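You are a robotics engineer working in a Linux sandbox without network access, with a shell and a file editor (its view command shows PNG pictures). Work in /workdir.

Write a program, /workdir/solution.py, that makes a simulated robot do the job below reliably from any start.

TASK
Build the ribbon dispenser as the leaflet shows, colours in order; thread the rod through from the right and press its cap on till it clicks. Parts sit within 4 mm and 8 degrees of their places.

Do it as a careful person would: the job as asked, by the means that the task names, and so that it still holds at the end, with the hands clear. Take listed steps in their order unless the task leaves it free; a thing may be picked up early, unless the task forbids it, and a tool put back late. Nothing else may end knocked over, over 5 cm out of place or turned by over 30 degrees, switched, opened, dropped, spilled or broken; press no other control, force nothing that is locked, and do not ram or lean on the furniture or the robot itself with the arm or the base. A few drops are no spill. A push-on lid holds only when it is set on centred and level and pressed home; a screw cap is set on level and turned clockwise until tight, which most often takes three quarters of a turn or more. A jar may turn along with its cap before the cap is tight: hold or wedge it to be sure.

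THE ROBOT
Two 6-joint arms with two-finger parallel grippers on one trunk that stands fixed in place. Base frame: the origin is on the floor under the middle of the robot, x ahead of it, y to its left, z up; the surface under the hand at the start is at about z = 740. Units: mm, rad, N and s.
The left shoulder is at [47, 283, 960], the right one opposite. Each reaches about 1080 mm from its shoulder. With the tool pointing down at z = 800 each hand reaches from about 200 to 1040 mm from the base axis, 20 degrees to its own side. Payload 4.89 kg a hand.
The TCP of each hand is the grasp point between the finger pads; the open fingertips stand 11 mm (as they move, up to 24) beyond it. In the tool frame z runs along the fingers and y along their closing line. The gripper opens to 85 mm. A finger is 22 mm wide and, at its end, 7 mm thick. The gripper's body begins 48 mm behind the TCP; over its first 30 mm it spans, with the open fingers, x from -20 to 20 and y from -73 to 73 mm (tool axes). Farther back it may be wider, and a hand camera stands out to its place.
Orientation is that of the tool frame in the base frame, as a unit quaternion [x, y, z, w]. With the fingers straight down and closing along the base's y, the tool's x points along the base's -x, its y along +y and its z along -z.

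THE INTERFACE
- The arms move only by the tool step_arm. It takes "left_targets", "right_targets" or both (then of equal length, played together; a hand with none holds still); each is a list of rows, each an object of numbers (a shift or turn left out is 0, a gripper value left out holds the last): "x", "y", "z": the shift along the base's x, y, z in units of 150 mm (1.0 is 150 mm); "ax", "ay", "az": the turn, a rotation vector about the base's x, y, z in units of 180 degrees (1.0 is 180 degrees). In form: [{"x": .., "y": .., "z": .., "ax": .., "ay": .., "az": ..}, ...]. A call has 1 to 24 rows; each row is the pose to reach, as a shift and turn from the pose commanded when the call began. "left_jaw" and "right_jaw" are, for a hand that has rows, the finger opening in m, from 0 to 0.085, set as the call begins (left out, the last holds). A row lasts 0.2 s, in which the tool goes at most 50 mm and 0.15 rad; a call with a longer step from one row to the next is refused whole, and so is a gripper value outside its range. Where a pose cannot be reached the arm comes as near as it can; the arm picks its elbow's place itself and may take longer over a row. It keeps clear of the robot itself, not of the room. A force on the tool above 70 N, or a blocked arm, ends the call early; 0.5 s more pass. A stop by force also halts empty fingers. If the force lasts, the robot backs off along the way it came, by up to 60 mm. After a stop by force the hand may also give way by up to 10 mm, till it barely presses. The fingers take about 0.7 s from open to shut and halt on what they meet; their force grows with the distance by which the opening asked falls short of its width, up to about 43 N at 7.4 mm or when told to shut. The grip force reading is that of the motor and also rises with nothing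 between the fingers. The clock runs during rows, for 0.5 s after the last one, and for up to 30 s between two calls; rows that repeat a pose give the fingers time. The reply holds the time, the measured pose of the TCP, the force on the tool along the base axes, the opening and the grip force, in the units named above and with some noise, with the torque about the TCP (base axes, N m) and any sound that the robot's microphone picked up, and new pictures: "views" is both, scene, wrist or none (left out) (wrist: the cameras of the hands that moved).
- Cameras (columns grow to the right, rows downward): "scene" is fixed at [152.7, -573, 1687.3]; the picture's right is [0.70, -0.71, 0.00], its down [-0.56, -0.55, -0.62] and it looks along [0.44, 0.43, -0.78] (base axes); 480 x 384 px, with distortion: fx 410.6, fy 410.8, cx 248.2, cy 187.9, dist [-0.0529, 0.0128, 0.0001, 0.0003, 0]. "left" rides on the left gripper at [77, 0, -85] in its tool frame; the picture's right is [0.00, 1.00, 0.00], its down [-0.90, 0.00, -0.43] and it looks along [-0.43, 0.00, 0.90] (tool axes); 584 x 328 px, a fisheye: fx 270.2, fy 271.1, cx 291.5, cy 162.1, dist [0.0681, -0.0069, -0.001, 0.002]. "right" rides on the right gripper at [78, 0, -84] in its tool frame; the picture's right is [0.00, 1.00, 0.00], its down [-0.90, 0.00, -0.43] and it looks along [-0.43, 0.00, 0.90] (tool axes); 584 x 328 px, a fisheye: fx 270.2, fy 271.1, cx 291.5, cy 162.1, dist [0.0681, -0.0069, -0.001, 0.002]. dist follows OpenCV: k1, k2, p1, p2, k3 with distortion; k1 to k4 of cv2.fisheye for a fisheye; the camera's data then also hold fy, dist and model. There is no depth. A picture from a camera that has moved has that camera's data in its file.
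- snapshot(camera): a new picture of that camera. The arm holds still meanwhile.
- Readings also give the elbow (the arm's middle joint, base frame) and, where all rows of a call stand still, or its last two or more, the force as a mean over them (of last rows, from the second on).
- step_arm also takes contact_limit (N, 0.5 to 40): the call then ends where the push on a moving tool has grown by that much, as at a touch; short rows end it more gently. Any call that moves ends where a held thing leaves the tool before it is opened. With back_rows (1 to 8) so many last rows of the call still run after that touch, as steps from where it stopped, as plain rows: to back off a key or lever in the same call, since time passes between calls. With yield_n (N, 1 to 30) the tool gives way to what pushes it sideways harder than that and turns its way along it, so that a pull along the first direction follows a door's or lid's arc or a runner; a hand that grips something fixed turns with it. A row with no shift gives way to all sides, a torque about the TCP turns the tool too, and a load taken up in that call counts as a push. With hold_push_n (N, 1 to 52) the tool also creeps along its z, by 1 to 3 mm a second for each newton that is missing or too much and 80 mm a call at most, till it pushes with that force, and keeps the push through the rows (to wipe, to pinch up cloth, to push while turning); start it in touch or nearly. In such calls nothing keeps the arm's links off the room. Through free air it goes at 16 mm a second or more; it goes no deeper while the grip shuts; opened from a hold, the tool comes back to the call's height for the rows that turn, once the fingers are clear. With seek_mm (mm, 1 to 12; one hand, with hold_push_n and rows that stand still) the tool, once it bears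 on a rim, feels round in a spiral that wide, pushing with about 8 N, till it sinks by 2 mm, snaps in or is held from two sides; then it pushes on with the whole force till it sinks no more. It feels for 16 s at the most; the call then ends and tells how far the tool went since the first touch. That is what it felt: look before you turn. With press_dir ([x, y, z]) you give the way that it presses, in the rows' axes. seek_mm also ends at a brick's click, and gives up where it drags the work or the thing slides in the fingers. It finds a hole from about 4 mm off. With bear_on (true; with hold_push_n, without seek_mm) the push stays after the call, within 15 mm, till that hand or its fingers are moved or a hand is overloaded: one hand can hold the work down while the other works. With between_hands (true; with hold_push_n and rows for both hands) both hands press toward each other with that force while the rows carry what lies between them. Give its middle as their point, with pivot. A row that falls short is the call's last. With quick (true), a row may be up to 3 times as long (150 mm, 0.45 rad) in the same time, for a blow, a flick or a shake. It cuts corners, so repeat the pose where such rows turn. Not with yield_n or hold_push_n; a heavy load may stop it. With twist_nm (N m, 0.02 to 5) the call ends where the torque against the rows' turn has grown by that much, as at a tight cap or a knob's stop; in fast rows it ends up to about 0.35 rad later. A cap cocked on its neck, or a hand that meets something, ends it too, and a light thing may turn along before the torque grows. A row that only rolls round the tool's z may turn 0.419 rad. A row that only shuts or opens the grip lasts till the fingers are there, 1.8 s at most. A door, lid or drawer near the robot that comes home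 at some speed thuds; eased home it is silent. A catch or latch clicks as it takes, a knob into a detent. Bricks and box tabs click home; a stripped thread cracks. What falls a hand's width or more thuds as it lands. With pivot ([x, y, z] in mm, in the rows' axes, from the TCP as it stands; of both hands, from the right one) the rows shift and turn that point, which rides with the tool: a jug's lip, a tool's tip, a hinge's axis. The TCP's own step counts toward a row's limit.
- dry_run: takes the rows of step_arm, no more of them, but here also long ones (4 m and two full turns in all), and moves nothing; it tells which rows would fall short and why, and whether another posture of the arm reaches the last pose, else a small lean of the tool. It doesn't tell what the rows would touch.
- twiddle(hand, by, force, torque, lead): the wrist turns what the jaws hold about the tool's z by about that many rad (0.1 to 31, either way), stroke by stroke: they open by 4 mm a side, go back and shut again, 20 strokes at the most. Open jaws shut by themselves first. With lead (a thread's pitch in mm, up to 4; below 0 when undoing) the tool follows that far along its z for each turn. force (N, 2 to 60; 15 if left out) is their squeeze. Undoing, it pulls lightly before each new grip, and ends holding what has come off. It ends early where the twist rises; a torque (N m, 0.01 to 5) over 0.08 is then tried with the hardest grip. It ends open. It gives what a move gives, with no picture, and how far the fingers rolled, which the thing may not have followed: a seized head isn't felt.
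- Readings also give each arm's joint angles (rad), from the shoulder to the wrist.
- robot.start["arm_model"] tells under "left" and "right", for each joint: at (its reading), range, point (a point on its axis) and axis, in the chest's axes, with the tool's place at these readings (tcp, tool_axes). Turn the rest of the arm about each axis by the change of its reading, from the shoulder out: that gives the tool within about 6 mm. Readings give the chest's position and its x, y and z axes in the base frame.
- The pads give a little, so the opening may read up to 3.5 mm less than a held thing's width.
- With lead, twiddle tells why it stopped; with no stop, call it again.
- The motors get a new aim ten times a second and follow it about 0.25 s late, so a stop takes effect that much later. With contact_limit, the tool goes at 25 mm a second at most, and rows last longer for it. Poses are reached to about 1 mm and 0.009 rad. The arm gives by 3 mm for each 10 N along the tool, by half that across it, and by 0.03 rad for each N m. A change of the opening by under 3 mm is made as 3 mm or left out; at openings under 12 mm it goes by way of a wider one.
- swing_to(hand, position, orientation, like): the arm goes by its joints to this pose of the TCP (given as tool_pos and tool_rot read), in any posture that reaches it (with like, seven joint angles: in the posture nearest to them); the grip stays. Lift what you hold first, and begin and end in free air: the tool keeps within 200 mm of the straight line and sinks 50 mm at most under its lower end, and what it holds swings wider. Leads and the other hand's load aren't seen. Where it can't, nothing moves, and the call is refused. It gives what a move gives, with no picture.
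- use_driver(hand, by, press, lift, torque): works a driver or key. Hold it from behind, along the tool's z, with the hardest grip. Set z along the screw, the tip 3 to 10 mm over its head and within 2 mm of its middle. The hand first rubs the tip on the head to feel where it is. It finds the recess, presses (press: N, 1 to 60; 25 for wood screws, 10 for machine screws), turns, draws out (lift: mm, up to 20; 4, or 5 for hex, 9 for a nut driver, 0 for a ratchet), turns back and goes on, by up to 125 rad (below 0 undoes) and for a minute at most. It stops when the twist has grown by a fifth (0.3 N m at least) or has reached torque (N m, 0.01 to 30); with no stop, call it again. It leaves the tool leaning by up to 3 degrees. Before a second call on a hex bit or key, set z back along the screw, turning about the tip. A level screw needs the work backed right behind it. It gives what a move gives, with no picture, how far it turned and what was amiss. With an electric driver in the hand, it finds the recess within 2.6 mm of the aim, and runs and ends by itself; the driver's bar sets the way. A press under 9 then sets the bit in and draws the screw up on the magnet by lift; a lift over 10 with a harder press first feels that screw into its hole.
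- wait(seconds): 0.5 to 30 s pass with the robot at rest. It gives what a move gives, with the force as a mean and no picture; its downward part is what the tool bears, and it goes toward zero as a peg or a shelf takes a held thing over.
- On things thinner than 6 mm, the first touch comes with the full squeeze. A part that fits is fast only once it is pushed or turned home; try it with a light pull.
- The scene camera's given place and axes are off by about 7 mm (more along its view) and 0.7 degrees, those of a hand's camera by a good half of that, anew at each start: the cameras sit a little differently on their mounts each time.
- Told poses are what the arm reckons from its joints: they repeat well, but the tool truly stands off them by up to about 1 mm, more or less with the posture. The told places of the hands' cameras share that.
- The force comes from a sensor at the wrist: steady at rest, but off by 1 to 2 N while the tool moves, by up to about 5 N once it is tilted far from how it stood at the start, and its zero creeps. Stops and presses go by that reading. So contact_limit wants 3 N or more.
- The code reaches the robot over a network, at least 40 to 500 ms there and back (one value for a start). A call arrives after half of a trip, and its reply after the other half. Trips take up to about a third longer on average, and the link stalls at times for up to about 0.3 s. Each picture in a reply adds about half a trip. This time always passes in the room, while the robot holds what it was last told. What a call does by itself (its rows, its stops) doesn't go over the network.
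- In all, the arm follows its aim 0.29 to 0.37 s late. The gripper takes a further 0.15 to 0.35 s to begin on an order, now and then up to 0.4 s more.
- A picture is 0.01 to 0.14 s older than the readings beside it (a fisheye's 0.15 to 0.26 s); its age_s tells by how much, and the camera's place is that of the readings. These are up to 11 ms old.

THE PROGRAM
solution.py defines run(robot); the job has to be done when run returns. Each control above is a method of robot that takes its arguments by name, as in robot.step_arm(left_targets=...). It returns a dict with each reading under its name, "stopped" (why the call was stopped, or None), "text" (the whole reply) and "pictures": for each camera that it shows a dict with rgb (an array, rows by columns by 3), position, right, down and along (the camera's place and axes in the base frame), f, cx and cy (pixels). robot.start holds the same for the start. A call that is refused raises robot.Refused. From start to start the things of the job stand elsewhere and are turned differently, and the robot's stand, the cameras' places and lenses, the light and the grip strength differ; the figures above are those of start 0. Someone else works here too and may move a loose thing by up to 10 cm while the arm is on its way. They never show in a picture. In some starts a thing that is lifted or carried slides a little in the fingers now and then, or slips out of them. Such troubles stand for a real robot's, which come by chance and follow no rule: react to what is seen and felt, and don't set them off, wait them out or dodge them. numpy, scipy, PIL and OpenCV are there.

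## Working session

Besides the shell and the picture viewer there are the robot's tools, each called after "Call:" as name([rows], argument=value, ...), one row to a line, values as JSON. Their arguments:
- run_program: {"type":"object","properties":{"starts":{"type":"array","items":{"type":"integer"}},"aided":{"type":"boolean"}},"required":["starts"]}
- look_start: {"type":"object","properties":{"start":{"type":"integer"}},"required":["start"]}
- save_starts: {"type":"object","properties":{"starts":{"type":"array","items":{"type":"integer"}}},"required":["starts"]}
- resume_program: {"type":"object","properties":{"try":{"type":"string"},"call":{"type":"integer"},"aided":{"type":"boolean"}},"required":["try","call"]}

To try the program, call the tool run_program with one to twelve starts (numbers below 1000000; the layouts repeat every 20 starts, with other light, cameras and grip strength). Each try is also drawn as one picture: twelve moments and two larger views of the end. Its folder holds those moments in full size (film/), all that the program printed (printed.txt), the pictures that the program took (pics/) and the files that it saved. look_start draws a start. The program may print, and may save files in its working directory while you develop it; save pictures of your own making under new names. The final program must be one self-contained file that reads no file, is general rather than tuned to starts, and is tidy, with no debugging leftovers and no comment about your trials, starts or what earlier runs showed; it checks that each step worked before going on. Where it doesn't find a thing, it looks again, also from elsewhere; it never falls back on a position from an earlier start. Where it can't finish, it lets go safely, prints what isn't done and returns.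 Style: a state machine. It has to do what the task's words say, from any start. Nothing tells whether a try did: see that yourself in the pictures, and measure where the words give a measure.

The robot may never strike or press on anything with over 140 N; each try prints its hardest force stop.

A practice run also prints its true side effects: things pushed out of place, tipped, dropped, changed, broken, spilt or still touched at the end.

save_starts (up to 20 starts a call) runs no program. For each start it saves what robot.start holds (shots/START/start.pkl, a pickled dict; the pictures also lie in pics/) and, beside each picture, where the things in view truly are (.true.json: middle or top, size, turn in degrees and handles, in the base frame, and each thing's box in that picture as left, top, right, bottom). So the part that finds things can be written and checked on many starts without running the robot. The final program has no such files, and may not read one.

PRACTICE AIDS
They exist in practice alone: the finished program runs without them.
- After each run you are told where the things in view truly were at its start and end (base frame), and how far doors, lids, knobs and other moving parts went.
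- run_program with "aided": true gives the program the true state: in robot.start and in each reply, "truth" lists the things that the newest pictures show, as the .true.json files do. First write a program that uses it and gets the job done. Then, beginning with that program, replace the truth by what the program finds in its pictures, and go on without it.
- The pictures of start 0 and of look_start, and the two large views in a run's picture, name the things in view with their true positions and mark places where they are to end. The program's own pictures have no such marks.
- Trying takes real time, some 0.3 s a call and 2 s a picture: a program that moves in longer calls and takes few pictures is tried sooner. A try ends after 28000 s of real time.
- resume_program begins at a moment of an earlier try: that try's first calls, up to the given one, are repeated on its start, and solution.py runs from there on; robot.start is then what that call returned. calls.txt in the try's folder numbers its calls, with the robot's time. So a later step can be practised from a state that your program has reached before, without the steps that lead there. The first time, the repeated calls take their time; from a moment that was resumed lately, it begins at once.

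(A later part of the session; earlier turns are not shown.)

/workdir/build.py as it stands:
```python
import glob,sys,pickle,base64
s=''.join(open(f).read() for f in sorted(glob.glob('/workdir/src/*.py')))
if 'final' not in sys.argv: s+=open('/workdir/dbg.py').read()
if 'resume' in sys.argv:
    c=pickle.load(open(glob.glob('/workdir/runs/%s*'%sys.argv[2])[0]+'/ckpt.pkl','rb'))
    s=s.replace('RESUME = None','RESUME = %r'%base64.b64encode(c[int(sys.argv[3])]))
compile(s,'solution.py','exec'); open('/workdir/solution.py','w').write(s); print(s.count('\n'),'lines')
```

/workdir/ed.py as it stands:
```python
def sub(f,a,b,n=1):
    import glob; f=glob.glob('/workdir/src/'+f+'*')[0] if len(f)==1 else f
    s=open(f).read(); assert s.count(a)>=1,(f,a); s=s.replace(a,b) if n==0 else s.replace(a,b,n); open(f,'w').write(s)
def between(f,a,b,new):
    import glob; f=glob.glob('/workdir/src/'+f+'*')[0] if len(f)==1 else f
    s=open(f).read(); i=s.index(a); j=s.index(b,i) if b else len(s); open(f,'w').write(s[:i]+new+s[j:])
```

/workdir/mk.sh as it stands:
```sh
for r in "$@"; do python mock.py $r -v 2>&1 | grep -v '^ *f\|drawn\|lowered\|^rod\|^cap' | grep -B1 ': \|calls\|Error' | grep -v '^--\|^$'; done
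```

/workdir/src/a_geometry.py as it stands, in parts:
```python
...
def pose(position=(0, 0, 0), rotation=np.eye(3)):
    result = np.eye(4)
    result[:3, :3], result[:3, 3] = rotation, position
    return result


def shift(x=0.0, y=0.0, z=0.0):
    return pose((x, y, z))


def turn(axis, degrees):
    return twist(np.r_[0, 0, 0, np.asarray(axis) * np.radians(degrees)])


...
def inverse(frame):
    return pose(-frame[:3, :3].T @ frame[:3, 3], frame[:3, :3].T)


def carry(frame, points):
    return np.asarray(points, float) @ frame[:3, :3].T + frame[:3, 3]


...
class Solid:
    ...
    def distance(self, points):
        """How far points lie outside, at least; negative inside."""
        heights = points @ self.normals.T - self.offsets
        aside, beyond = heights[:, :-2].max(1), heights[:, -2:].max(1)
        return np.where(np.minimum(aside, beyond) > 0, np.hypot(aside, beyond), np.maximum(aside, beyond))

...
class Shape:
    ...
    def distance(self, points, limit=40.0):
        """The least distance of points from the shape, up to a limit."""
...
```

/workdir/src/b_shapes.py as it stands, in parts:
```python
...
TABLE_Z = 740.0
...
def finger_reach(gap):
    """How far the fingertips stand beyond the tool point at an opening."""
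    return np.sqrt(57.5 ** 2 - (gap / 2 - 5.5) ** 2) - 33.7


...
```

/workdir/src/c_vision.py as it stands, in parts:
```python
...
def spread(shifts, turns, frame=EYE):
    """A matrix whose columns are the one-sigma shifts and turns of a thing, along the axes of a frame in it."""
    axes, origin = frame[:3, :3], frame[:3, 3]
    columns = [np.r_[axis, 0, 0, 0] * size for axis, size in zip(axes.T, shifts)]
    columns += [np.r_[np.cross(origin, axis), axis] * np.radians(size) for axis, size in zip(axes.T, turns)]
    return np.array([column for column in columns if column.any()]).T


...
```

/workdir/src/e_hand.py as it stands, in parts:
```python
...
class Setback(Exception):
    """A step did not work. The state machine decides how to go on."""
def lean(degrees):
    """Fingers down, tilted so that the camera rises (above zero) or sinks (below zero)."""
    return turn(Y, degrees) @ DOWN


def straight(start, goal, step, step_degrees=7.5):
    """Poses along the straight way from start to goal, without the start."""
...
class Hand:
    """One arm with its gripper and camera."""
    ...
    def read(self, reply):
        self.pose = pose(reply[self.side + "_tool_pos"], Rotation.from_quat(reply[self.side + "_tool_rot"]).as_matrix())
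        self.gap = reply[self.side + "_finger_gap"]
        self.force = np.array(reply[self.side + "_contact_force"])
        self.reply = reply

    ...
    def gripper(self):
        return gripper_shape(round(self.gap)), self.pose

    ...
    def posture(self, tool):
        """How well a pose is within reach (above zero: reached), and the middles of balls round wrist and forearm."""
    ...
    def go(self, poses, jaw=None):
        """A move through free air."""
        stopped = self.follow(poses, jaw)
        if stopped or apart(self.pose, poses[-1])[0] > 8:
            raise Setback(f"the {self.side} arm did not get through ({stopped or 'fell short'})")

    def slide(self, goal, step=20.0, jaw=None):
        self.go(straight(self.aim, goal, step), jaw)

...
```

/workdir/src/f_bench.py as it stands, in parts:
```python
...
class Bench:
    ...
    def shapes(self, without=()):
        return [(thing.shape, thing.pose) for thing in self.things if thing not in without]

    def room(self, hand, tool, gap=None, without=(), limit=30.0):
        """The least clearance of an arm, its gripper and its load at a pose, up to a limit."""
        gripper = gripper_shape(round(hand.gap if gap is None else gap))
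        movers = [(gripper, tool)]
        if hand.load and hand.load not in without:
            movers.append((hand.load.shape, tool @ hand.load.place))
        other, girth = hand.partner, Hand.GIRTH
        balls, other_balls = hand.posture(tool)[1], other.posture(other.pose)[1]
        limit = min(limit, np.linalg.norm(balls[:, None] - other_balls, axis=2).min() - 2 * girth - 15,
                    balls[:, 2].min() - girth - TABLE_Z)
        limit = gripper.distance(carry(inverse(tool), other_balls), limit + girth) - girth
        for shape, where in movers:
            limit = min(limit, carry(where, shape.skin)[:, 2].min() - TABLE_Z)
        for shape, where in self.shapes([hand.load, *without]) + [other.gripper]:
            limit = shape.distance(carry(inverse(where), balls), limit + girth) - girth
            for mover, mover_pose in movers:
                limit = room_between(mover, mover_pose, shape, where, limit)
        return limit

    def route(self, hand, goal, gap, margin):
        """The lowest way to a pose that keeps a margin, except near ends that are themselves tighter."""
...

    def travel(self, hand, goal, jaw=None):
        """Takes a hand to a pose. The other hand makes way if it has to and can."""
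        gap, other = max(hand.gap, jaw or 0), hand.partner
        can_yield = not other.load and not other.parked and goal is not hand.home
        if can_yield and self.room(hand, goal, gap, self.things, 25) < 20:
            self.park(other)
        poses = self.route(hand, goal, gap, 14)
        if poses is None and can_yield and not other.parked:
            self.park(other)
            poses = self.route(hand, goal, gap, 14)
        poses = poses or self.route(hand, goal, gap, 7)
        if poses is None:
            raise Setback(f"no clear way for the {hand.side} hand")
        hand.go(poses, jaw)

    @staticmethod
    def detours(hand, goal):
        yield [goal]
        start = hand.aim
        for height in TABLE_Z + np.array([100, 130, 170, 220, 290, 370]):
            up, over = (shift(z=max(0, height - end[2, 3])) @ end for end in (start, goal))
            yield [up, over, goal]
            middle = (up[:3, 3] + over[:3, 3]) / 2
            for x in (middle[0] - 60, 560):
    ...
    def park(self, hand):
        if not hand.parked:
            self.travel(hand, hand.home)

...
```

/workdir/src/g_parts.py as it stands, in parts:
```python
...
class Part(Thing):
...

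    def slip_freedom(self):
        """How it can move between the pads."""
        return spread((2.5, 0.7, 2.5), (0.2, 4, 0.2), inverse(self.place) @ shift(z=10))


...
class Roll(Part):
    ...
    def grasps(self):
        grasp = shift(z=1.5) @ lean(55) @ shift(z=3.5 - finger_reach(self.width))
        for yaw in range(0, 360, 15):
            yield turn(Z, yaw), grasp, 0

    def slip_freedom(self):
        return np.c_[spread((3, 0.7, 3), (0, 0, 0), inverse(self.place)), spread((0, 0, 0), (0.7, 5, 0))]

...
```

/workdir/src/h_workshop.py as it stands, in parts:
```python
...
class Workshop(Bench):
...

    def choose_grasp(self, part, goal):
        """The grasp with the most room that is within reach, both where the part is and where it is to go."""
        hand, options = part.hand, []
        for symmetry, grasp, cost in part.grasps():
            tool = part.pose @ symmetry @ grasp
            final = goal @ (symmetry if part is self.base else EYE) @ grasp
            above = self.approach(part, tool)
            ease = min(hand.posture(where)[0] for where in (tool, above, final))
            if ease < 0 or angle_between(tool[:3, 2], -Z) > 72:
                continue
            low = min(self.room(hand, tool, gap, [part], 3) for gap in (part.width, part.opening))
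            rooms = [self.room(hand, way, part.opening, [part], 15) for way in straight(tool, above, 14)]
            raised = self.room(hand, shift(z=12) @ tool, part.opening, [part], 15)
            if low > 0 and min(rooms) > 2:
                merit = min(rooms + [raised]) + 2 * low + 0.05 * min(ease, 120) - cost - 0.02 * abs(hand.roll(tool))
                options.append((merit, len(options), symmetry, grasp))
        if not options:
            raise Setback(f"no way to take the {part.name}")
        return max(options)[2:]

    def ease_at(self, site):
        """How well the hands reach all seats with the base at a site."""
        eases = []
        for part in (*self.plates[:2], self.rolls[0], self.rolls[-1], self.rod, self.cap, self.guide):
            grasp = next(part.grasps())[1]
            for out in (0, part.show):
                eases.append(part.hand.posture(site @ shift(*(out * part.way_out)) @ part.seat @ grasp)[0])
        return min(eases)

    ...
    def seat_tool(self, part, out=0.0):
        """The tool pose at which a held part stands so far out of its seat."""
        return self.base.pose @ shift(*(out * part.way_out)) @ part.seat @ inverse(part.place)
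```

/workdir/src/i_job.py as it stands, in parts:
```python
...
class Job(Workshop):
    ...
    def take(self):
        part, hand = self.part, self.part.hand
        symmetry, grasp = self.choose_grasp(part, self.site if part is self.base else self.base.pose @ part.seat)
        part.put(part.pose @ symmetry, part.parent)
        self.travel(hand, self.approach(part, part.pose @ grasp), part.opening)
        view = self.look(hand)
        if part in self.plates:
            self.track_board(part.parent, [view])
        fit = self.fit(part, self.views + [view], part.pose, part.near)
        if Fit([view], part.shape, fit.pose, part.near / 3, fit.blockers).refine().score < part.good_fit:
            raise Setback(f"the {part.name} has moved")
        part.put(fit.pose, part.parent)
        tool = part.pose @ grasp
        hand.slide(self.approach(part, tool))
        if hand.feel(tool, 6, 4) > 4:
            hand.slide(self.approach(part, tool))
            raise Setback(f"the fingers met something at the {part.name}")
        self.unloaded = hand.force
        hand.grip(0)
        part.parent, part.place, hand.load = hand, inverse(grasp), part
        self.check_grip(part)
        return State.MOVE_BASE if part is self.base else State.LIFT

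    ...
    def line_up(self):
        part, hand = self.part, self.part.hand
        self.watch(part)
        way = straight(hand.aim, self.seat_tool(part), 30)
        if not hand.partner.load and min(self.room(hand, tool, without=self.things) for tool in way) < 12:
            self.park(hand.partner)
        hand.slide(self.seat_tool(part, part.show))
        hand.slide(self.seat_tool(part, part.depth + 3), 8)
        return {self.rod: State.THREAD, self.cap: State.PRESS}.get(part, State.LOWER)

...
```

```bash
cd /workdir && python - <<'E'
from ed import *
between('g','        grasp = shift(z=1.5) @ lean(55)','    def slip_freedom(self):\n        return np.c_[spread((3, 0.7','''        for tilt, cost in ((55, 0), (45, 5), (-45, 9)):
            grasp = shift(z=1.5) @ turn(Z, 180 * (tilt < 0)) @ lean(tilt) @ shift(z=3.5 - finger_reach(self.width))
            for yaw in range(0, 360, 15):
                yield turn(Z, yaw), grasp, cost

''')
sub('h','''            if low > 0 and min(rooms) > 2:
''','''            if low > 0 and min(rooms) > 2 and self.room(hand, final, part.width + 10, [part], 2) > 1:
''')
sub('f','''    def room(self, hand, tool, gap=None, without=(), limit=30.0):''','''    def room(self, hand, tool, gap=None, without=(), limit=30.0):''')
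E
python build.py;  (bash mk.sh 012_start{2,5,1} > /tmp/m1 &) ; bash mk.sh 012_start{7,8,10} > /tmp/m2; sleep 8; cat /tmp/m1 /tmp/m2
```

```text
1658 lines
#39 TAKE divider
TAKE: no way to take the divider
#39 TAKE divider
TAKE: no way to take the divider
#39 TAKE divider
TAKE: no way to take the divider
#39 GIVE_UP divider
Not done: divider, divider, divider, divider, white roll, green roll, red roll, yellow roll, purple roll, rod, cap, guide
012_start2 calls 39 pics 15 clock 94 cpu 9
#41 TAKE divider
TAKE: no way to take the divider
#41 TAKE divider
TAKE: no way to take the divider
#41 TAKE divider
TAKE: no way to take the divider
#41 GIVE_UP divider
Not done: divider, divider, divider, divider, white roll, green roll, red roll, yellow roll, purple roll, rod, cap, guide
012_start5 calls 41 pics 15 clock 107 cpu 8
#40 TAKE divider
TAKE: no way to take the divider
#40 TAKE divider
TAKE: no way to take the divider
#40 TAKE divider
TAKE: no way to take the divider
#40 GIVE_UP divider
Not done: divider, divider, divider, divider, white roll, green roll, red roll, yellow roll, purple roll, rod, cap, guide
012_start1 calls 40 pics 15 clock 100 cpu 11
#40 TAKE divider
TAKE: no way to take the divider
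#40 TAKE divider
TAKE: no way to take the divider
#40 TAKE divider
TAKE: no way to take the divider
#40 GIVE_UP divider
Not done: divider, divider, divider, divider, white roll, green roll, red roll, yellow roll, purple roll, rod, cap, guide
012_start7 calls 40 pics 15 clock 99 cpu 11
#28 TAKE divider
TAKE: no way to take the divider
#28 TAKE divider
TAKE: no way to take the divider
#28 TAKE divider
TAKE: no way to take the divider
#28 GIVE_UP divider
Not done: divider, divider, divider, divider, white roll, green roll, red roll, yellow roll, purple roll, rod, cap, guide
012_start8 calls 28 pics 12 clock 69 cpu 6
#39 TAKE divider
TAKE: no way to take the divider
#39 TAKE divider
TAKE: no way to take the divider
#39 TAKE divider
TAKE: no way to take the divider
#39 GIVE_UP divider
Not done: divider, divider, divider, divider, white roll, green roll, red roll, yellow roll, purple roll, rod, cap, guide
012_start10 calls 39 pics 15 clock 96 cpu 11
```

```bash
cd /workdir && python - <<'E'
from ed import *
between('f','        other, girth = hand.partner','        for shape, where in movers:','''        other, girth, obstacles = hand.partner, Hand.GIRTH, self.shapes([hand.load, *without])
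        balls = hand.posture(tool)[1]
        limit = min(limit, balls[:, 2].min() - girth - TABLE_Z)
        if other not in without:
            other_balls = other.posture(other.pose)[1]
            limit = min(limit, np.linalg.norm(balls[:, None] - other_balls, axis=2).min() - 2 * girth - 15)
            limit = gripper.distance(carry(inverse(tool), other_balls), limit + girth) - girth
            obstacles.append(other.gripper)
''')
sub('f','for shape, where in self.shapes([hand.load, *without]) + [other.gripper]:','for shape, where in obstacles:')
between('f','    def travel(self','    @staticmethod','''    def make_way(self, hand, poses, gap=None, margin=15):
        """Parks the other hand if it is free and too near to any of these poses."""
        other = hand.partner
        if not other.load and not other.parked and any(self.room(hand, tool, gap, self.things) < margin for tool in poses):
            self.park(other)

    def travel(self, hand, goal, jaw=None):
        """Takes a hand to a pose. The other hand makes way if it has to and can."""
        gap, other = max(hand.gap, jaw or 0), hand.partner
        if goal is not hand.home:
            self.make_way(hand, [goal], gap, 20)
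        poses = self.route(hand, goal, gap, 14)
        if poses is None and not other.load and not other.parked and goal is not hand.home:
            self.park(other)
            poses = self.route(hand, goal, gap, 14)
        poses = poses or self.route(hand, goal, gap, 7)
        if poses is None:
            raise Setback(f"no clear way for the {hand.side} hand")
        hand.go(poses, jaw)

''')
sub('f','''        limit = min(limit, balls[:, 2].min() - girth - TABLE_Z)
''','''        limit = min(limit, balls[:, 2].min() - girth - TABLE_Z)
''')
between('i','        way = straight(hand.aim, self.seat_tool(part), 30)','        hand.slide(self.seat_tool(part, part.show))','''        self.make_way(hand, straight(hand.aim, self.seat_tool(part), 30), margin=12)
''')
sub('i','''        tool = part.pose @ grasp
''','''        tool = part.pose @ grasp
        self.make_way(hand, [tool], margin=8)
''')
sub('h','''        hand, options = part.hand, []
''','''        hand, options = part.hand, []
        without = [part] if hand.partner.load else [part, hand.partner]
''')
s=open('src/h_workshop.py').read(); i=s.index('def choose_grasp'); j=s.index('def ease_at')
b=s[i:j].replace(', [part], ',', without, '); open('src/h_workshop.py','w').write(s[:i]+b+s[j:])
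E
python build.py;  (bash mk.sh 012_start{2,5,1} > /tmp/m1 &) ; bash mk.sh 012_start{7,8,10} > /tmp/m2; sleep 8; cat /tmp/m1 /tmp/m2 | cut -c1-100
```

```text
1666 lines
012_start2 calls 233 pics 89 clock 607 cpu 30
012_start5 calls 238 pics 89 clock 623 cpu 29
012_start1 calls 238 pics 89 clock 625 cpu 34
012_start7 calls 241 pics 89 clock 632 cpu 33
012_start8 calls 223 pics 86 clock 577 cpu 29
012_start10 calls 237 pics 89 clock 620 cpu 32
```

Call:
run_program(starts=[11,12,13,14,15,16,17,18,19,1,2,4], aided=true)

```text
start 11: the program ran to its end; ended at 824 s after 351 calls; force stops 0; side effects: none; picture: runs/014_start11/film.png
truly, at the start (base frame, mm): dispenser base middle [718.0, -3.0, 758.0], turned 89.0 degrees; end plate middle [677.0, 349.0, 776.0], turned -93.0 degrees; end plate middle [674.0, 289.0, 776.0], turned -93.0 degrees; plywood divider middle [757.0, 345.0, 773.0], turned -93.0 degrees; plywood divider middle [754.0, 291.0, 773.0], turned -93.0 degrees; plywood divider middle [751.0, 237.0, 773.0], turned -93.0 degrees; plywood divider middle [748.0, 184.0, 773.0], turned -93.0 degrees; taped ribbon roll middle [662.0, -495.0, 752.0], turned -45.0 degrees; taped ribbon roll middle [660.0, -286.0, 766.0], turned -104.0 degrees; taped ribbon roll middle [746.0, -389.0, 766.0], turned -6.0 degrees; taped ribbon roll middle [637.0, -374.0, 766.0], turned -104.0 degrees; taped ribbon roll middle [558.0, -64.0, 752.0], turned -5.0 degrees; headed rod middle [564.0, -310.0, 768.0], turned -106.0 degrees; ribbon guide middle [550.0, 326.0, 767.0], turned 84.0 degrees; rod cap middle [655.0, 257.0, 764.0], turned 52.0 degrees; divider board middle [668.0, 269.0, 747.0], turned -93.0 degrees
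truly, at the end (base frame, mm): dispenser base middle [684.0, 9.0, 758.0], turned -89.0 degrees; end plate middle [691.0, 91.0, 784.0], turned -89.0 degrees; end plate middle [693.0, -73.0, 784.0], turned -89.0 degrees; plywood divider middle [692.0, -7.0, 781.0], turned -90.0 degrees; plywood divider middle [692.0, 25.0, 781.0], turned -89.0 degrees; plywood divider middle [691.0, 57.0, 781.0], turned -89.0 degrees; taped ribbon roll middle [691.0, 73.0, 790.0], turned -179.0 degrees; taped ribbon roll middle [691.0, 41.0, 790.0], turned 1.0 degrees; taped ribbon roll middle [692.0, 9.0, 790.0], turned -179.0 degrees; taped ribbon roll middle [691.0, -23.0, 790.0], turned 1.0 degrees; taped ribbon roll middle [693.0, -54.0, 790.0], turned 1.0 degrees; headed rod middle [692.0, 6.0, 789.0], turned -90.0 degrees; ribbon guide middle [642.0, 9.0, 775.0], turned 90.0 degrees; rod cap middle [691.0, 105.0, 789.0], turned -179.0 degrees; ribbon board middle [663.0, -334.0, 755.0], turned -104.0 degrees; satin petal box middle [560.0, -705.0, 755.0], turned -91.0 degrees
                                                                                                                                                                                                                                                                                                                                                                                                                                                                                                                                                                                                                                                                                                                                                                                                                                                                                                                                                                                                                                                                                                                                                                                                                                                                                                                                                                  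                                                                                                                                                                                                                                                                                                                                                                                                                                                                                                                                                                                                                                                                                                                                                                                                                                                                                                                                                                                                                                                                                                                                                                                                                                .

start 12: the program ran to its end; ended at 910 s after 337 calls; force stops 0; side effects: dispenser end0 is still touched; dispenser rod is still touched; dispenser cap is still touched; picture: runs/014_start12/film.png
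truly, at the start (base frame, mm): dispenser base middle [629.0, -96.0, 758.0], turned -76.0 degrees; end plate middle [606.0, 245.0, 776.0], turned -89.0 degrees; end plate middle [607.0, 184.0, 776.0], turned -89.0 degrees; plywood divider middle [686.0, 246.0, 773.0], turned -89.0 degrees; plywood divider middle [687.0, 192.0, 773.0], turned -89.0 degrees; plywood divider middle [687.0, 138.0, 773.0], turned -89.0 degrees; plywood divider middle [688.0, 84.0, 773.0], turned -89.0 degrees; taped ribbon roll middle [413.0, -467.0, 752.0], turned -138.0 degrees; taped ribbon roll middle [550.0, -350.0, 766.0], turned -32.0 degrees; taped ribbon roll middle [659.0, -583.0, 752.0], turned -61.0 degrees; taped ribbon roll middle [627.0, -457.0, 766.0], turned -52.0 degrees; taped ribbon roll middle [640.0, -264.0, 760.0], turned 98.0 degrees; headed rod middle [478.0, -405.0, 768.0], turned -93.0 degrees; ribbon guide middle [431.0, 160.0, 748.0], turned -101.0 degrees; rod cap middle [550.0, 196.0, 764.0], turned -126.0 degrees; ribbon board middle [580.0, -404.0, 755.0], turned -90.0 degrees
truly, at the end (base frame, mm): dispenser base middle [590.0, -48.0, 758.0], turned -90.0 degrees; end plate middle [604.0, 27.0, 794.0], turned -90.0 degrees; end plate middle [598.0, -130.0, 784.0], turned -90.0 degrees; taped ribbon roll middle [606.0, 9.0, 797.0], turned 18.0 degrees; taped ribbon roll middle [600.0, -21.0, 792.0], turned -2.0 degrees; taped ribbon roll middle [599.0, -51.0, 791.0], turned -178.0 degrees; taped ribbon roll middle [599.0, -81.0, 790.0], turned 179.0 degrees; taped ribbon roll middle [598.0, -111.0, 790.0], turned 178.0 degrees; headed rod middle [599.0, -108.0, 791.0], turned -179.0 degrees; ribbon guide middle [431.0, 160.0, 748.0], turned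 -101.0 degrees; rod cap middle [600.0, 41.0, 794.0], turned -12.0 degrees; divider board middle [602.0, 182.0, 747.0], turned -90.0 degrees; ribbon board middle [580.0, -404.0, 755.0], turned -90.0 degrees; dispenser leaflet middle [916.0, -176.0, 873.0], turned -72.0 degrees
                                                                                                                                                                                                                                                                                                                                                                                                                                                                                                                                                                                                                                                                                                                                                                                                                                                                                                                                                                                                                                                                                                                                                                                                                                                                                                                                                                                                                                                                                                                                                                                                                                                                                                                                                                                                                                                                                                                                                                                                                                                                                                                                                                                                          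                                                                                                                                                                                                                                                                                                                                                                                        .

start 13: the program ran to its end; ended at 963 s after 355 calls; force stops 0; side effects: none; picture: runs/014_start13/film.png
truly, at the start (base frame, mm): dispenser base middle [564.0, -153.0, 758.0], turned 50.0 degrees; end plate middle [620.0, 237.0, 776.0], turned -84.0 degrees; end plate middle [626.0, 177.0, 776.0], turned -84.0 degrees; plywood divider middle [700.0, 245.0, 773.0], turned -84.0 degrees; plywood divider middle [705.0, 192.0, 773.0], turned -84.0 degrees; plywood divider middle [711.0, 138.0, 773.0], turned -84.0 degrees; plywood divider middle [716.0, 84.0, 773.0], turned -84.0 degrees; taped ribbon roll middle [646.0, -541.0, 762.0], turned 87.0 degrees; taped ribbon roll middle [526.0, -389.0, 766.0], turned -2.0 degrees; taped ribbon roll middle [713.0, -377.0, 763.0], turned -16.0 degrees; taped ribbon roll middle [562.0, -460.0, 766.0], turned -88.0 degrees; taped ribbon roll middle [759.0, -266.0, 752.0], turned 167.0 degrees; headed rod middle [473.0, -421.0, 768.0], turned -90.0 degrees; ribbon guide middle [712.0, 303.0, 753.0], turned -167.0 degrees; rod cap middle [634.0, 97.0, 764.0], turned -84.0 degrees; divider board middle [623.0, 156.0, 747.0], turned -84.0 degrees
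truly, at the end (base frame, mm): dispenser base middle [632.0, -87.0, 758.0], turned -91.0 degrees; end plate middle [641.0, -5.0, 784.0], turned -91.0 degrees; end plate middle [639.0, -169.0, 784.0], turned -91.0 degrees; plywood divider middle [639.0, -135.0, 781.0], turned -91.0 degrees; plywood divider middle [640.0, -103.0, 781.0], turned -90.0 degrees; plywood divider middle [641.0, -71.0, 781.0], turned -91.0 degrees; plywood divider middle [641.0, -39.0, 781.0], turned -91.0 degrees; taped ribbon roll middle [641.0, -24.0, 790.0], turned 179.0 degrees; taped ribbon roll middle [641.0, -56.0, 790.0], turned -1.0 degrees; taped ribbon roll middle [639.0, -87.0, 790.0], turned 179.0 degrees; taped ribbon roll middle [639.0, -120.0, 790.0], turned -1.0 degrees; taped ribbon roll middle [638.0, -151.0, 790.0], turned -1.0 degrees; headed rod middle [640.0, -90.0, 789.0], turned -91.0 degrees; ribbon guide middle [590.0, -86.0, 775.0], turned -91.0 degrees; rod cap middle [642.0, 9.0, 789.0], turned -1.0 degrees; ribbon board middle [575.0, -415.0, 755.0], turned -88.0 degrees
                                                                                                                                                                                                                                                                                                                                                                                                                                                                                                                                                                                                                                                                                                                                                                                                                                                                                                                                                                                                                                                                                                                                                                                                                                                                                                                                                    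                                                                                                                                                                                                                                                                                                                                                                                                                                                                                                                                                                                                                                                                                                                                                                                                                                                                                                                                                                                                                                                                                                                                                                                                                                              .

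start 14: the program ran to its end; ended at 248 s after 76 calls; force stops 0; side effects: none; picture: runs/014_start14/film.png
truly, at the start (base frame, mm): dispenser base middle [708.0, -91.0, 758.0], turned -143.0 degrees; end plate middle [688.0, 311.0, 776.0], turned -95.0 degrees; end plate middle [683.0, 251.0, 776.0], turned -95.0 degrees; plywood divider middle [768.0, 304.0, 773.0], turned -95.0 degrees; plywood divider middle [763.0, 251.0, 773.0], turned -95.0 degrees; plywood divider middle [758.0, 197.0, 773.0], turned -95.0 degrees; plywood divider middle [754.0, 143.0, 773.0], turned -95.0 degrees; taped ribbon roll middle [655.0, -518.0, 759.0], turned 145.0 degrees; taped ribbon roll middle [674.0, -309.0, 766.0], turned 170.0 degrees; taped ribbon roll middle [775.0, -482.0, 766.0], turned 135.0 degrees; taped ribbon roll middle [674.0, -420.0, 766.0], turned -105.0 degrees; taped ribbon roll middle [760.0, -314.0, 766.0], turned 107.0 degrees; headed rod middle [602.0, -356.0, 768.0], turned -107.0 degrees; ribbon guide middle [599.0, 190.0, 767.0], turned 75.0 degrees; rod cap middle [676.0, 171.0, 764.0], turned -95.0 degrees; ribbon board middle [701.0, -381.0, 755.0], turned -105.0 degrees
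truly, at the end (base frame, mm): dispenser base middle [648.0, -70.0, 758.0], turned -89.0 degrees; end plate middle [670.0, 128.0, 764.0], turned 85.0 degrees; end plate middle [658.0, -152.0, 784.0], turned -88.0 degrees; plywood divider middle [768.0, 304.0, 773.0], turned -95.0 degrees; plywood divider middle [763.0, 251.0, 773.0], turned -95.0 degrees; plywood divider middle [758.0, 197.0, 773.0], turned -95.0 degrees; plywood divider middle [754.0, 143.0, 773.0], turned -95.0 degrees; taped ribbon roll middle [655.0, -518.0, 759.0], turned 145.0 degrees; taped ribbon roll middle [674.0, -309.0, 766.0], turned 170.0 degrees; taped ribbon roll middle [775.0, -482.0, 766.0], turned 135.0 degrees; taped ribbon roll middle [760.0, -314.0, 766.0], turned 107.0 degrees; headed rod middle [602.0, -356.0, 768.0], turned -107.0 degrees; ribbon guide middle [599.0, 190.0, 767.0], turned 75.0 degrees; rod cap middle [676.0, 165.0, 764.0], turned -98.0 degrees; ribbon board middle [701.0, -381.0, 755.0], turned -105.0 degrees; divider board middle [676.0, 231.0, 747.0], turned -95.0 degrees
                                                                                                                                                                                                                                                                                                                                                                                                                                                                                                                                                                                                                                                                                                                                                                                                                                                                                                                                                                                                                                                                                                                                                                                                                                                                                                                                                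                                                                                                                                                                                                                                                                                                                                                                                                                                                                                                                                                                                                                                                                                                                                                                                                                                                                                                                                                                                                                                                                                                                                                                                                                                                  .

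start 15: the program ran to its end; ended at 697 s after 290 calls; force stops 0; side effects: none; picture: runs/014_start15/film.png
truly, at the start (base frame, mm): dispenser base middle [555.0, -75.0, 758.0], turned 103.0 degrees; end plate middle [616.0, 306.0, 776.0], turned -82.0 degrees; end plate middle [624.0, 245.0, 776.0], turned -82.0 degrees; plywood divider middle [695.0, 317.0, 773.0], turned -82.0 degrees; plywood divider middle [702.0, 263.0, 773.0], turned -82.0 degrees; plywood divider middle [710.0, 210.0, 773.0], turned -82.0 degrees; plywood divider middle [717.0, 156.0, 773.0], turned -82.0 degrees; taped ribbon roll middle [735.0, -502.0, 764.0], turned -150.0 degrees; taped ribbon roll middle [598.0, -332.0, 766.0], turned -92.0 degrees; taped ribbon roll middle [731.0, -393.0, 766.0], turned 19.0 degrees; taped ribbon roll middle [579.0, -421.0, 766.0], turned -115.0 degrees; taped ribbon roll middle [728.0, -258.0, 764.0], turned -14.0 degrees; headed rod middle [509.0, -375.0, 768.0], turned -90.0 degrees; ribbon guide middle [625.0, 66.0, 753.0], turned 179.0 degrees; rod cap middle [579.0, 181.0, 764.0], turned 79.0 degrees; ribbon board middle [611.0, -377.0, 755.0], turned -92.0 degrees
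truly, at the end (base frame, mm): dispenser base middle [604.0, -97.0, 758.0], turned -90.0 degrees; end plate middle [612.0, -15.0, 788.0], turned -90.0 degrees; end plate middle [612.0, -179.0, 784.0], turned -90.0 degrees; plywood divider middle [612.0, -145.0, 781.0], turned -90.0 degrees; plywood divider middle [612.0, -113.0, 781.0], turned -89.0 degrees; plywood divider middle [612.0, -81.0, 781.0], turned -90.0 degrees; plywood divider middle [612.0, -50.0, 781.0], turned -90.0 degrees; taped ribbon roll middle [611.0, -34.0, 790.0], turned -179.0 degrees; taped ribbon roll middle [613.0, -66.0, 790.0], turned 0.0 degrees; taped ribbon roll middle [611.0, -98.0, 790.0], turned -180.0 degrees; taped ribbon roll middle [612.0, -130.0, 790.0], turned 0.0 degrees; taped ribbon roll middle [611.0, -162.0, 790.0], turned -180.0 degrees; headed rod middle [509.0, -375.0, 768.0], turned -95.0 degrees; ribbon guide middle [625.0, 66.0, 753.0], turned 179.0 degrees; rod cap middle [579.0, 181.0, 764.0], turned 79.0 degrees; ribbon board middle [611.0, -377.0, 755.0], turned -92.0 degrees
                                                                                                                                                                                                                                                                                                                                                                                                                                                                                                                                                                                                                                                                                                                                                                                                                                                                                                                                                                                                                                                                                                                                                                                                                                                                                                                                               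                                                                                                                                                                                                                                                                                                                                                                                                                                                                                                                                                                                                                                                                                                                                                                                                                                                                                                                                                                                                                                                                                                                                                                                                                                                   .

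start 16: the program ran to its end; ended at 410 s after 169 calls; force stops 0; side effects: none; picture: runs/014_start16/film.png
truly, at the start (base frame, mm): dispenser base middle [700.0, -22.0, 758.0], turned 153.0 degrees; end plate middle [631.0, 373.0, 776.0], turned -90.0 degrees; end plate middle [631.0, 312.0, 776.0], turned -90.0 degrees; plywood divider middle [711.0, 373.0, 773.0], turned -90.0 degrees; plywood divider middle [711.0, 319.0, 773.0], turned -90.0 degrees; plywood divider middle [711.0, 265.0, 773.0], turned -90.0 degrees; plywood divider middle [712.0, 211.0, 773.0], turned -90.0 degrees; taped ribbon roll middle [741.0, -416.0, 752.0], turned 114.0 degrees; taped ribbon roll middle [615.0, -215.0, 766.0], turned -90.0 degrees; taped ribbon roll middle [740.0, -181.0, 766.0], turned -150.0 degrees; taped ribbon roll middle [615.0, -305.0, 766.0], turned -90.0 degrees; taped ribbon roll middle [459.0, -347.0, 752.0], turned -70.0 degrees; headed rod middle [528.0, -262.0, 768.0], turned -92.0 degrees; ribbon guide middle [813.0, 360.0, 753.0], turned -73.0 degrees; rod cap middle [616.0, 270.0, 764.0], turned -33.0 degrees; ribbon board middle [630.0, -260.0, 755.0], turned -90.0 degrees
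truly, at the end (base frame, mm): dispenser base middle [645.0, 3.0, 758.0], turned -90.0 degrees; end plate middle [653.0, 85.0, 784.0], turned -90.0 degrees; end plate middle [652.0, -79.0, 784.0], turned -90.0 degrees; plywood divider middle [653.0, -45.0, 781.0], turned -90.0 degrees; plywood divider middle [653.0, -13.0, 781.0], turned -90.0 degrees; plywood divider middle [653.0, 19.0, 781.0], turned -89.0 degrees; plywood divider middle [653.0, 51.0, 781.0], turned -90.0 degrees; taped ribbon roll middle [741.0, -416.0, 752.0], turned 114.0 degrees; taped ribbon roll middle [615.0, -215.0, 766.0], turned -90.0 degrees; taped ribbon roll middle [740.0, -181.0, 766.0], turned -150.0 degrees; taped ribbon roll middle [615.0, -305.0, 766.0], turned -90.0 degrees; taped ribbon roll middle [459.0, -347.0, 752.0], turned -70.0 degrees; headed rod middle [528.0, -262.0, 768.0], turned -92.0 degrees; ribbon guide middle [813.0, 360.0, 753.0], turned -73.0 degrees; rod cap middle [617.0, 256.0, 764.0], turned -30.0 degrees; ribbon board middle [630.0, -260.0, 755.0], turned -90.0 degrees
                                                                                                                                                                                                                                                                                                                                                                                                                                                                                                                                                                                                                                                                                                                                                                                                                                                                                                                                                                                                                                                                                                                                                                                                                                                                                                                                                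                                                                                                                                                                                                                                                                                                                                                                                                                                                                                                                                                                                                                                                                                                                                                                                                                                                                                                                                                                                                                                                                                                                                                                                                                                                  .

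start 17: the program ran to its end; ended at 815 s after 351 calls; force stops 0; side effects: none; picture: runs/014_start17/film.png
truly, at the start (base frame, mm): dispenser base middle [598.0, -80.0, 758.0], turned 133.0 degrees; end plate middle [656.0, 312.0, 776.0], turned -99.0 degrees; end plate middle [646.0, 252.0, 776.0], turned -99.0 degrees; plywood divider middle [735.0, 300.0, 773.0], turned -99.0 degrees; plywood divider middle [727.0, 246.0, 773.0], turned -99.0 degrees; plywood divider middle [718.0, 193.0, 773.0], turned -99.0 degrees; plywood divider middle [710.0, 140.0, 773.0], turned -99.0 degrees; taped ribbon roll middle [585.0, -504.0, 759.0], turned -159.0 degrees; taped ribbon roll middle [646.0, -325.0, 766.0], turned -102.0 degrees; taped ribbon roll middle [714.0, -493.0, 766.0], turned 1.0 degrees; taped ribbon roll middle [627.0, -413.0, 766.0], turned -102.0 degrees; taped ribbon roll middle [734.0, -380.0, 766.0], turned -14.0 degrees; headed rod middle [551.0, -352.0, 768.0], turned -103.0 degrees; ribbon guide middle [546.0, 285.0, 767.0], turned -135.0 degrees; rod cap middle [634.0, 173.0, 764.0], turned -99.0 degrees; ribbon board middle [651.0, -372.0, 755.0], turned -102.0 degrees
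truly, at the end (base frame, mm): dispenser base middle [624.0, -69.0, 758.0], turned -89.0 degrees; end plate middle [631.0, 13.0, 784.0], turned -89.0 degrees; end plate middle [633.0, -151.0, 784.0], turned -89.0 degrees; plywood divider middle [633.0, -116.0, 781.0], turned -89.0 degrees; plywood divider middle [632.0, -85.0, 781.0], turned -90.0 degrees; plywood divider middle [632.0, -53.0, 781.0], turned -89.0 degrees; plywood divider middle [632.0, -21.0, 781.0], turned -90.0 degrees; taped ribbon roll middle [632.0, -6.0, 790.0], turned -180.0 degrees; taped ribbon roll middle [631.0, -36.0, 790.0], turned 1.0 degrees; taped ribbon roll middle [633.0, -69.0, 790.0], turned -179.0 degrees; taped ribbon roll middle [632.0, -99.0, 790.0], turned 0.0 degrees; taped ribbon roll middle [632.0, -131.0, 790.0], turned -179.0 degrees; headed rod middle [632.0, -72.0, 789.0], turned -167.0 degrees; ribbon guide middle [582.0, -70.0, 775.0], turned -89.0 degrees; rod cap middle [630.0, 27.0, 789.0], turned 1.0 degrees; ribbon board middle [651.0, -372.0, 755.0], turned -102.0 degrees
                                                                                                                                                                                                                                                                                                                                                                                                                                                                                                                                                                                                                                                                                                                                                                                                                                                                                                                                                                                                                                                                                                                                                                                                                                                                                                                                                   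                                                                                                                                                                                                                                                                                                                                                                                                                                                                                                                                                                                                                                                                                                                                                                                                                                                                                                                                                                                                                                                                                                                                                                                                                                               .

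start 18: the program ran to its end; ended at 752 s after 275 calls; force stops 0; side effects: none; picture: runs/014_start18/film.png
truly, at the start (base frame, mm): dispenser base middle [797.0, -67.0, 758.0], turned 52.0 degrees; end plate middle [737.0, 275.0, 776.0], turned -96.0 degrees; end plate middle [731.0, 215.0, 776.0], turned -96.0 degrees; plywood divider middle [817.0, 267.0, 773.0], turned -96.0 degrees; plywood divider middle [811.0, 214.0, 773.0], turned -96.0 degrees; plywood divider middle [806.0, 160.0, 773.0], turned -96.0 degrees; plywood divider middle [801.0, 106.0, 773.0], turned -96.0 degrees; taped ribbon roll middle [907.0, -275.0, 752.0], turned 121.0 degrees; taped ribbon roll middle [699.0, -309.0, 766.0], turned -90.0 degrees; taped ribbon roll middle [628.0, -92.0, 752.0], turned 110.0 degrees; taped ribbon roll middle [699.0, -399.0, 766.0], turned -90.0 degrees; taped ribbon roll middle [713.0, -515.0, 752.0], turned -3.0 degrees; headed rod middle [612.0, -356.0, 768.0], turned -94.0 degrees; ribbon guide middle [757.0, 337.0, 761.0], turned -23.0 degrees; rod cap middle [761.0, 162.0, 764.0], turned 166.0 degrees; divider board middle [724.0, 195.0, 747.0], turned -96.0 degrees
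truly, at the end (base frame, mm): dispenser base middle [735.0, -34.0, 758.0], turned -89.0 degrees; end plate middle [743.0, 48.0, 784.0], turned -89.0 degrees; end plate middle [744.0, -116.0, 784.0], turned -89.0 degrees; plywood divider middle [744.0, -82.0, 781.0], turned -89.0 degrees; plywood divider middle [744.0, -50.0, 781.0], turned -89.0 degrees; plywood divider middle [743.0, -18.0, 781.0], turned -89.0 degrees; plywood divider middle [743.0, 14.0, 781.0], turned -89.0 degrees; taped ribbon roll middle [742.0, 30.0, 790.0], turned 1.0 degrees; taped ribbon roll middle [742.0, -2.0, 790.0], turned 1.0 degrees; taped ribbon roll middle [744.0, -33.0, 790.0], turned 1.0 degrees; taped ribbon roll middle [743.0, -66.0, 790.0], turned 1.0 degrees; taped ribbon roll middle [747.0, -427.0, 766.0], turned 6.0 degrees; headed rod middle [612.0, -356.0, 768.0], turned -92.0 degrees; ribbon guide middle [757.0, 337.0, 761.0], turned -23.0 degrees; rod cap middle [761.0, 161.0, 764.0], turned 166.0 degrees; ribbon board middle [714.0, -354.0, 755.0], turned -90.0 degrees
                                                                                                                                                                                                                                                                                                                                                                                                                                                                                                                                                                                                                                                                                                                                                                                                                                                                                                                                                                                                                                                                                                                                                                                                                                                                                                                                                             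                                                                                                                                                                                                                                                                                                                                                                                                                                                                                                                                                                                                                                                                                                                                                                                                                                                                                                                                                                                                                                                                                                                                                                                                                                     .

start 19: the program ran to its end; ended at 876 s after 351 calls; force stops 0; side effects: none; picture: runs/014_start19/film.png
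truly, at the start (base frame, mm): dispenser base middle [704.0, 48.0, 758.0], turned -180.0 degrees; end plate middle [627.0, 374.0, 776.0], turned -94.0 degrees; end plate middle [622.0, 313.0, 776.0], turned -94.0 degrees; plywood divider middle [707.0, 368.0, 773.0], turned -94.0 degrees; plywood divider middle [703.0, 314.0, 773.0], turned -94.0 degrees; plywood divider middle [699.0, 260.0, 773.0], turned -94.0 degrees; plywood divider middle [694.0, 206.0, 773.0], turned -94.0 degrees; taped ribbon roll middle [604.0, -64.0, 752.0], turned 127.0 degrees; taped ribbon roll middle [594.0, -214.0, 766.0], turned -102.0 degrees; taped ribbon roll middle [561.0, -403.0, 752.0], turned -11.0 degrees; taped ribbon roll middle [575.0, -302.0, 766.0], turned -102.0 degrees; taped ribbon roll middle [771.0, -197.0, 760.0], turned 77.0 degrees; headed rod middle [500.0, -242.0, 768.0], turned -105.0 degrees; ribbon guide middle [527.0, 273.0, 767.0], turned -116.0 degrees; rod cap middle [617.0, 279.0, 764.0], turned -170.0 degrees; ribbon board middle [600.0, -262.0, 755.0], turned -102.0 degrees
truly, at the end (base frame, mm): dispenser base middle [708.0, 57.0, 758.0], turned -90.0 degrees; end plate middle [716.0, 138.0, 784.0], turned -90.0 degrees; end plate middle [715.0, -25.0, 784.0], turned -90.0 degrees; plywood divider middle [716.0, 8.0, 781.0], turned -90.0 degrees; plywood divider middle [715.0, 41.0, 781.0], turned -90.0 degrees; plywood divider middle [715.0, 73.0, 781.0], turned -90.0 degrees; taped ribbon roll middle [716.0, 119.0, 790.0], turned 0.0 degrees; taped ribbon roll middle [715.0, 89.0, 790.0], turned 0.0 degrees; taped ribbon roll middle [715.0, 57.0, 790.0], turned 180.0 degrees; taped ribbon roll middle [715.0, 25.0, 790.0], turned 0.0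 degrees; taped ribbon roll middle [714.0, -6.0, 790.0], turned 0.0 degrees; headed rod middle [715.0, 54.0, 789.0], turned -74.0 degrees; ribbon guide middle [666.0, 57.0, 775.0], turned -90.0 degrees; rod cap middle [716.0, 153.0, 790.0], turned -1.0 degrees; satin petal box middle [510.0, -655.0, 755.0], turned -91.0 degrees; hair clip box middle [610.0, -655.0, 756.0], turned -90.0 degrees
                                                                                                                                                                                                                                                                                                                                                                                                                                                                                                                                                                                                                                                                                                                                                                                                                                                                                                                                                                                                                                                                                                                                                                                                                                                                                                                                                                                                                                                                                                                                                                                                                                                                                                                                                                                                                                                                                                                                                                                                                                                                                   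                                                                                                                                                                                                                                                                                                                                                                                                                                                                                                               .

start 1: the program ran to its end; ended at 924 s after 356 calls; force stops 0; side effects: none; picture: runs/014_start1/film.png
truly, at the start (base frame, mm): dispenser base middle [705.0, -74.0, 758.0], turned -176.0 degrees; end plate middle [760.0, 321.0, 776.0], turned -109.0 degrees; end plate middle [740.0, 264.0, 776.0], turned -109.0 degrees; plywood divider middle [836.0, 295.0, 773.0], turned -109.0 degrees; plywood divider middle [818.0, 244.0, 773.0], turned -109.0 degrees; plywood divider middle [800.0, 193.0, 773.0], turned -109.0 degrees; plywood divider middle [782.0, 142.0, 773.0], turned -109.0 degrees; taped ribbon roll middle [704.0, -483.0, 752.0], turned -168.0 degrees; taped ribbon roll middle [662.0, -251.0, 766.0], turned -89.0 degrees; taped ribbon roll middle [835.0, -429.0, 752.0], turned 127.0 degrees; taped ribbon roll middle [664.0, -341.0, 766.0], turned -89.0 degrees; taped ribbon roll middle [831.0, -192.0, 760.0], turned 140.0 degrees; headed rod middle [576.0, -300.0, 768.0], turned -92.0 degrees; ribbon guide middle [589.0, 211.0, 767.0], turned -73.0 degrees; rod cap middle [713.0, 188.0, 764.0], turned -110.0 degrees; ribbon board middle [678.0, -296.0, 755.0], turned -89.0 degrees
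truly, at the end (base frame, mm): dispenser base middle [640.0, -47.0, 758.0], turned -91.0 degrees; end plate middle [650.0, 35.0, 784.0], turned -91.0 degrees; end plate middle [646.0, -129.0, 784.0], turned -91.0 degrees; plywood divider middle [647.0, -95.0, 781.0], turned -91.0 degrees; plywood divider middle [648.0, -63.0, 781.0], turned -91.0 degrees; plywood divider middle [648.0, -31.0, 781.0], turned -91.0 degrees; taped ribbon roll middle [650.0, 16.0, 790.0], turned -1.0 degrees; taped ribbon roll middle [648.0, -15.0, 790.0], turned -1.0 degrees; taped ribbon roll middle [648.0, -47.0, 790.0], turned -1.0 degrees; taped ribbon roll middle [647.0, -80.0, 790.0], turned -1.0 degrees; taped ribbon roll middle [646.0, -111.0, 790.0], turned 179.0 degrees; headed rod middle [648.0, -49.0, 789.0], turned -91.0 degrees; ribbon guide middle [598.0, -46.0, 775.0], turned -91.0 degrees; rod cap middle [650.0, 50.0, 789.0], turned -1.0 degrees; satin petal box middle [560.0, -705.0, 755.0], turned -91.0 degrees; ribbon board middle [678.0, -296.0, 755.0], turned -89.0 degrees
                                                                                                                                                                                                                                                                                                                                                                                                                                                                                                                                                                                                                                                                                                                                                                                                                                                                                                                                                                                                                                                                                                                                                                                                                                                                                                                                                       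                                                                                                                                                                                                                                                                                                                                                                                                                                                                                                                                                                                                                                                                                                                                                                                                                                                                                                                                                                                                                                                                                                                                                                                                                                           .

start 2: the program ran to its end; ended at 846 s after 337 calls; force stops 0; side effects: dispenser rod is still touched; dispenser cap is still touched; picture: runs/014_start2/film.png
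truly, at the start (base frame, mm): dispenser base middle [797.0, 42.0, 758.0], turned -39.0 degrees; end plate middle [734.0, 401.0, 776.0], turned -81.0 degrees; end plate middle [743.0, 340.0, 776.0], turned -81.0 degrees; plywood divider middle [813.0, 413.0, 773.0], turned -81.0 degrees; plywood divider middle [821.0, 359.0, 773.0], turned -81.0 degrees; plywood divider middle [829.0, 306.0, 773.0], turned -81.0 degrees; plywood divider middle [838.0, 253.0, 773.0], turned -81.0 degrees; taped ribbon roll middle [829.0, -386.0, 762.0], turned 143.0 degrees; taped ribbon roll middle [736.0, -216.0, 766.0], turned -89.0 degrees; taped ribbon roll middle [915.0, -358.0, 752.0], turned 11.0 degrees; taped ribbon roll middle [738.0, -306.0, 766.0], turned -89.0 degrees; taped ribbon roll middle [610.0, 77.0, 752.0], turned 127.0 degrees; headed rod middle [650.0, -264.0, 768.0], turned -92.0 degrees; ribbon guide middle [551.0, 270.0, 753.0], turned 83.0 degrees; rod cap middle [762.0, 301.0, 764.0], turned 90.0 degrees; ribbon board middle [752.0, -260.0, 755.0], turned -89.0 degrees
truly, at the end (base frame, mm): dispenser base middle [747.0, 51.0, 758.0], turned -90.0 degrees; end plate middle [755.0, 133.0, 784.0], turned -90.0 degrees; end plate middle [756.0, -31.0, 784.0], turned -90.0 degrees; taped ribbon roll middle [755.0, 115.0, 790.0], turned -180.0 degrees; taped ribbon roll middle [754.0, 83.0, 790.0], turned 0.0 degrees; taped ribbon roll middle [756.0, 52.0, 790.0], turned 0.0 degrees; taped ribbon roll middle [755.0, 19.0, 790.0], turned 0.0 degrees; taped ribbon roll middle [756.0, -12.0, 790.0], turned -179.0 degrees; headed rod middle [755.0, 49.0, 791.0], turned -172.0 degrees; ribbon guide middle [551.0, 270.0, 753.0], turned 83.0 degrees; rod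 cap middle [755.0, 178.0, 791.0], turned -179.0 degrees; divider board middle [741.0, 320.0, 747.0], turned -81.0 degrees; ribbon board middle [752.0, -260.0, 755.0], turned -89.0 degrees; dispenser leaflet middle [1095.0, 42.0, 873.0], turned -78.0 degrees
                                                                                                                                                                                                                                                                                                                                                                                                                                                                                                                                                                                                                                                                                                                                                                                                                                                                                                                                                                                                                                                                                                                                                                                                                                                                                                                                                                                                                                                                                                                                                                                                                                                                                                                                                                                                                                                                                                                                                                                                                                                                                                                                                                                                                             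                                                                                                                                                                                                                                                                                                                                                                     .

start 4: the program ran to its end; ended at 892 s after 360 calls; force stops 0; side effects: none; picture: runs/014_start4/film.png
truly, at the start (base frame, mm): dispenser base middle [694.0, -156.0, 758.0], turned -86.0 degrees; end plate middle [740.0, 256.0, 776.0], turned -94.0 degrees; end plate middle [736.0, 196.0, 776.0], turned -94.0 degrees; plywood divider middle [820.0, 251.0, 773.0], turned -94.0 degrees; plywood divider middle [817.0, 197.0, 773.0], turned -94.0 degrees; plywood divider middle [813.0, 143.0, 773.0], turned -94.0 degrees; plywood divider middle [809.0, 89.0, 773.0], turned -94.0 degrees; taped ribbon roll middle [863.0, -449.0, 766.0], turned 134.0 degrees; taped ribbon roll middle [733.0, -355.0, 766.0], turned -92.0 degrees; taped ribbon roll middle [903.0, -325.0, 760.0], turned -130.0 degrees; taped ribbon roll middle [697.0, -460.0, 766.0], turned -176.0 degrees; taped ribbon roll middle [857.0, -43.0, 752.0], turned 80.0 degrees; headed rod middle [644.0, -399.0, 768.0], turned -93.0 degrees; ribbon guide middle [589.0, 199.0, 765.0], turned 56.0 degrees; rod cap middle [766.0, 138.0, 764.0], turned -159.0 degrees; ribbon board middle [746.0, -400.0, 755.0], turned -92.0 degrees
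truly, at the end (base frame, mm): dispenser base middle [635.0, -87.0, 758.0], turned -89.0 degrees; end plate middle [642.0, -6.0, 784.0], turned -89.0 degrees; end plate middle [644.0, -169.0, 784.0], turned -89.0 degrees; plywood divider middle [644.0, -135.0, 781.0], turned -89.0 degrees; plywood divider middle [644.0, -103.0, 781.0], turned -89.0 degrees; plywood divider middle [643.0, -71.0, 781.0], turned -90.0 degrees; taped ribbon roll middle [643.0, -23.0, 790.0], turned 0.0 degrees; taped ribbon roll middle [642.0, -54.0, 790.0], turned 1.0 degrees; taped ribbon roll middle [643.0, -86.0, 790.0], turned -180.0 degrees; taped ribbon roll middle [643.0, -119.0, 790.0], turned -179.0 degrees; taped ribbon roll middle [644.0, -150.0, 790.0], turned 1.0 degrees; headed rod middle [644.0, -90.0, 789.0], turned -89.0 degrees; ribbon guide middle [594.0, -88.0, 775.0], turned 91.0 degrees; rod cap middle [642.0, 9.0, 789.0], turned 1.0 degrees; ribbon board middle [746.0, -400.0, 755.0], turned -92.0 degrees; satin petal box middle [610.0, -805.0, 755.0], turned -91.0 degrees
                                                                                                                                                                                                                                                                                                                                                                                                                                                                                                                                                                                                                                                                                                                                                                                                                                                                                                                                                                                                                                                                                                                                                                                                                                                                                                                                                      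                                                                                                                                                                                                                                                                                                                                                                                                                                                                                                                                                                                                                                                                                                                                                                                                                                                                                                                                                                                                                                                                                                                                                                                                                                            .
```

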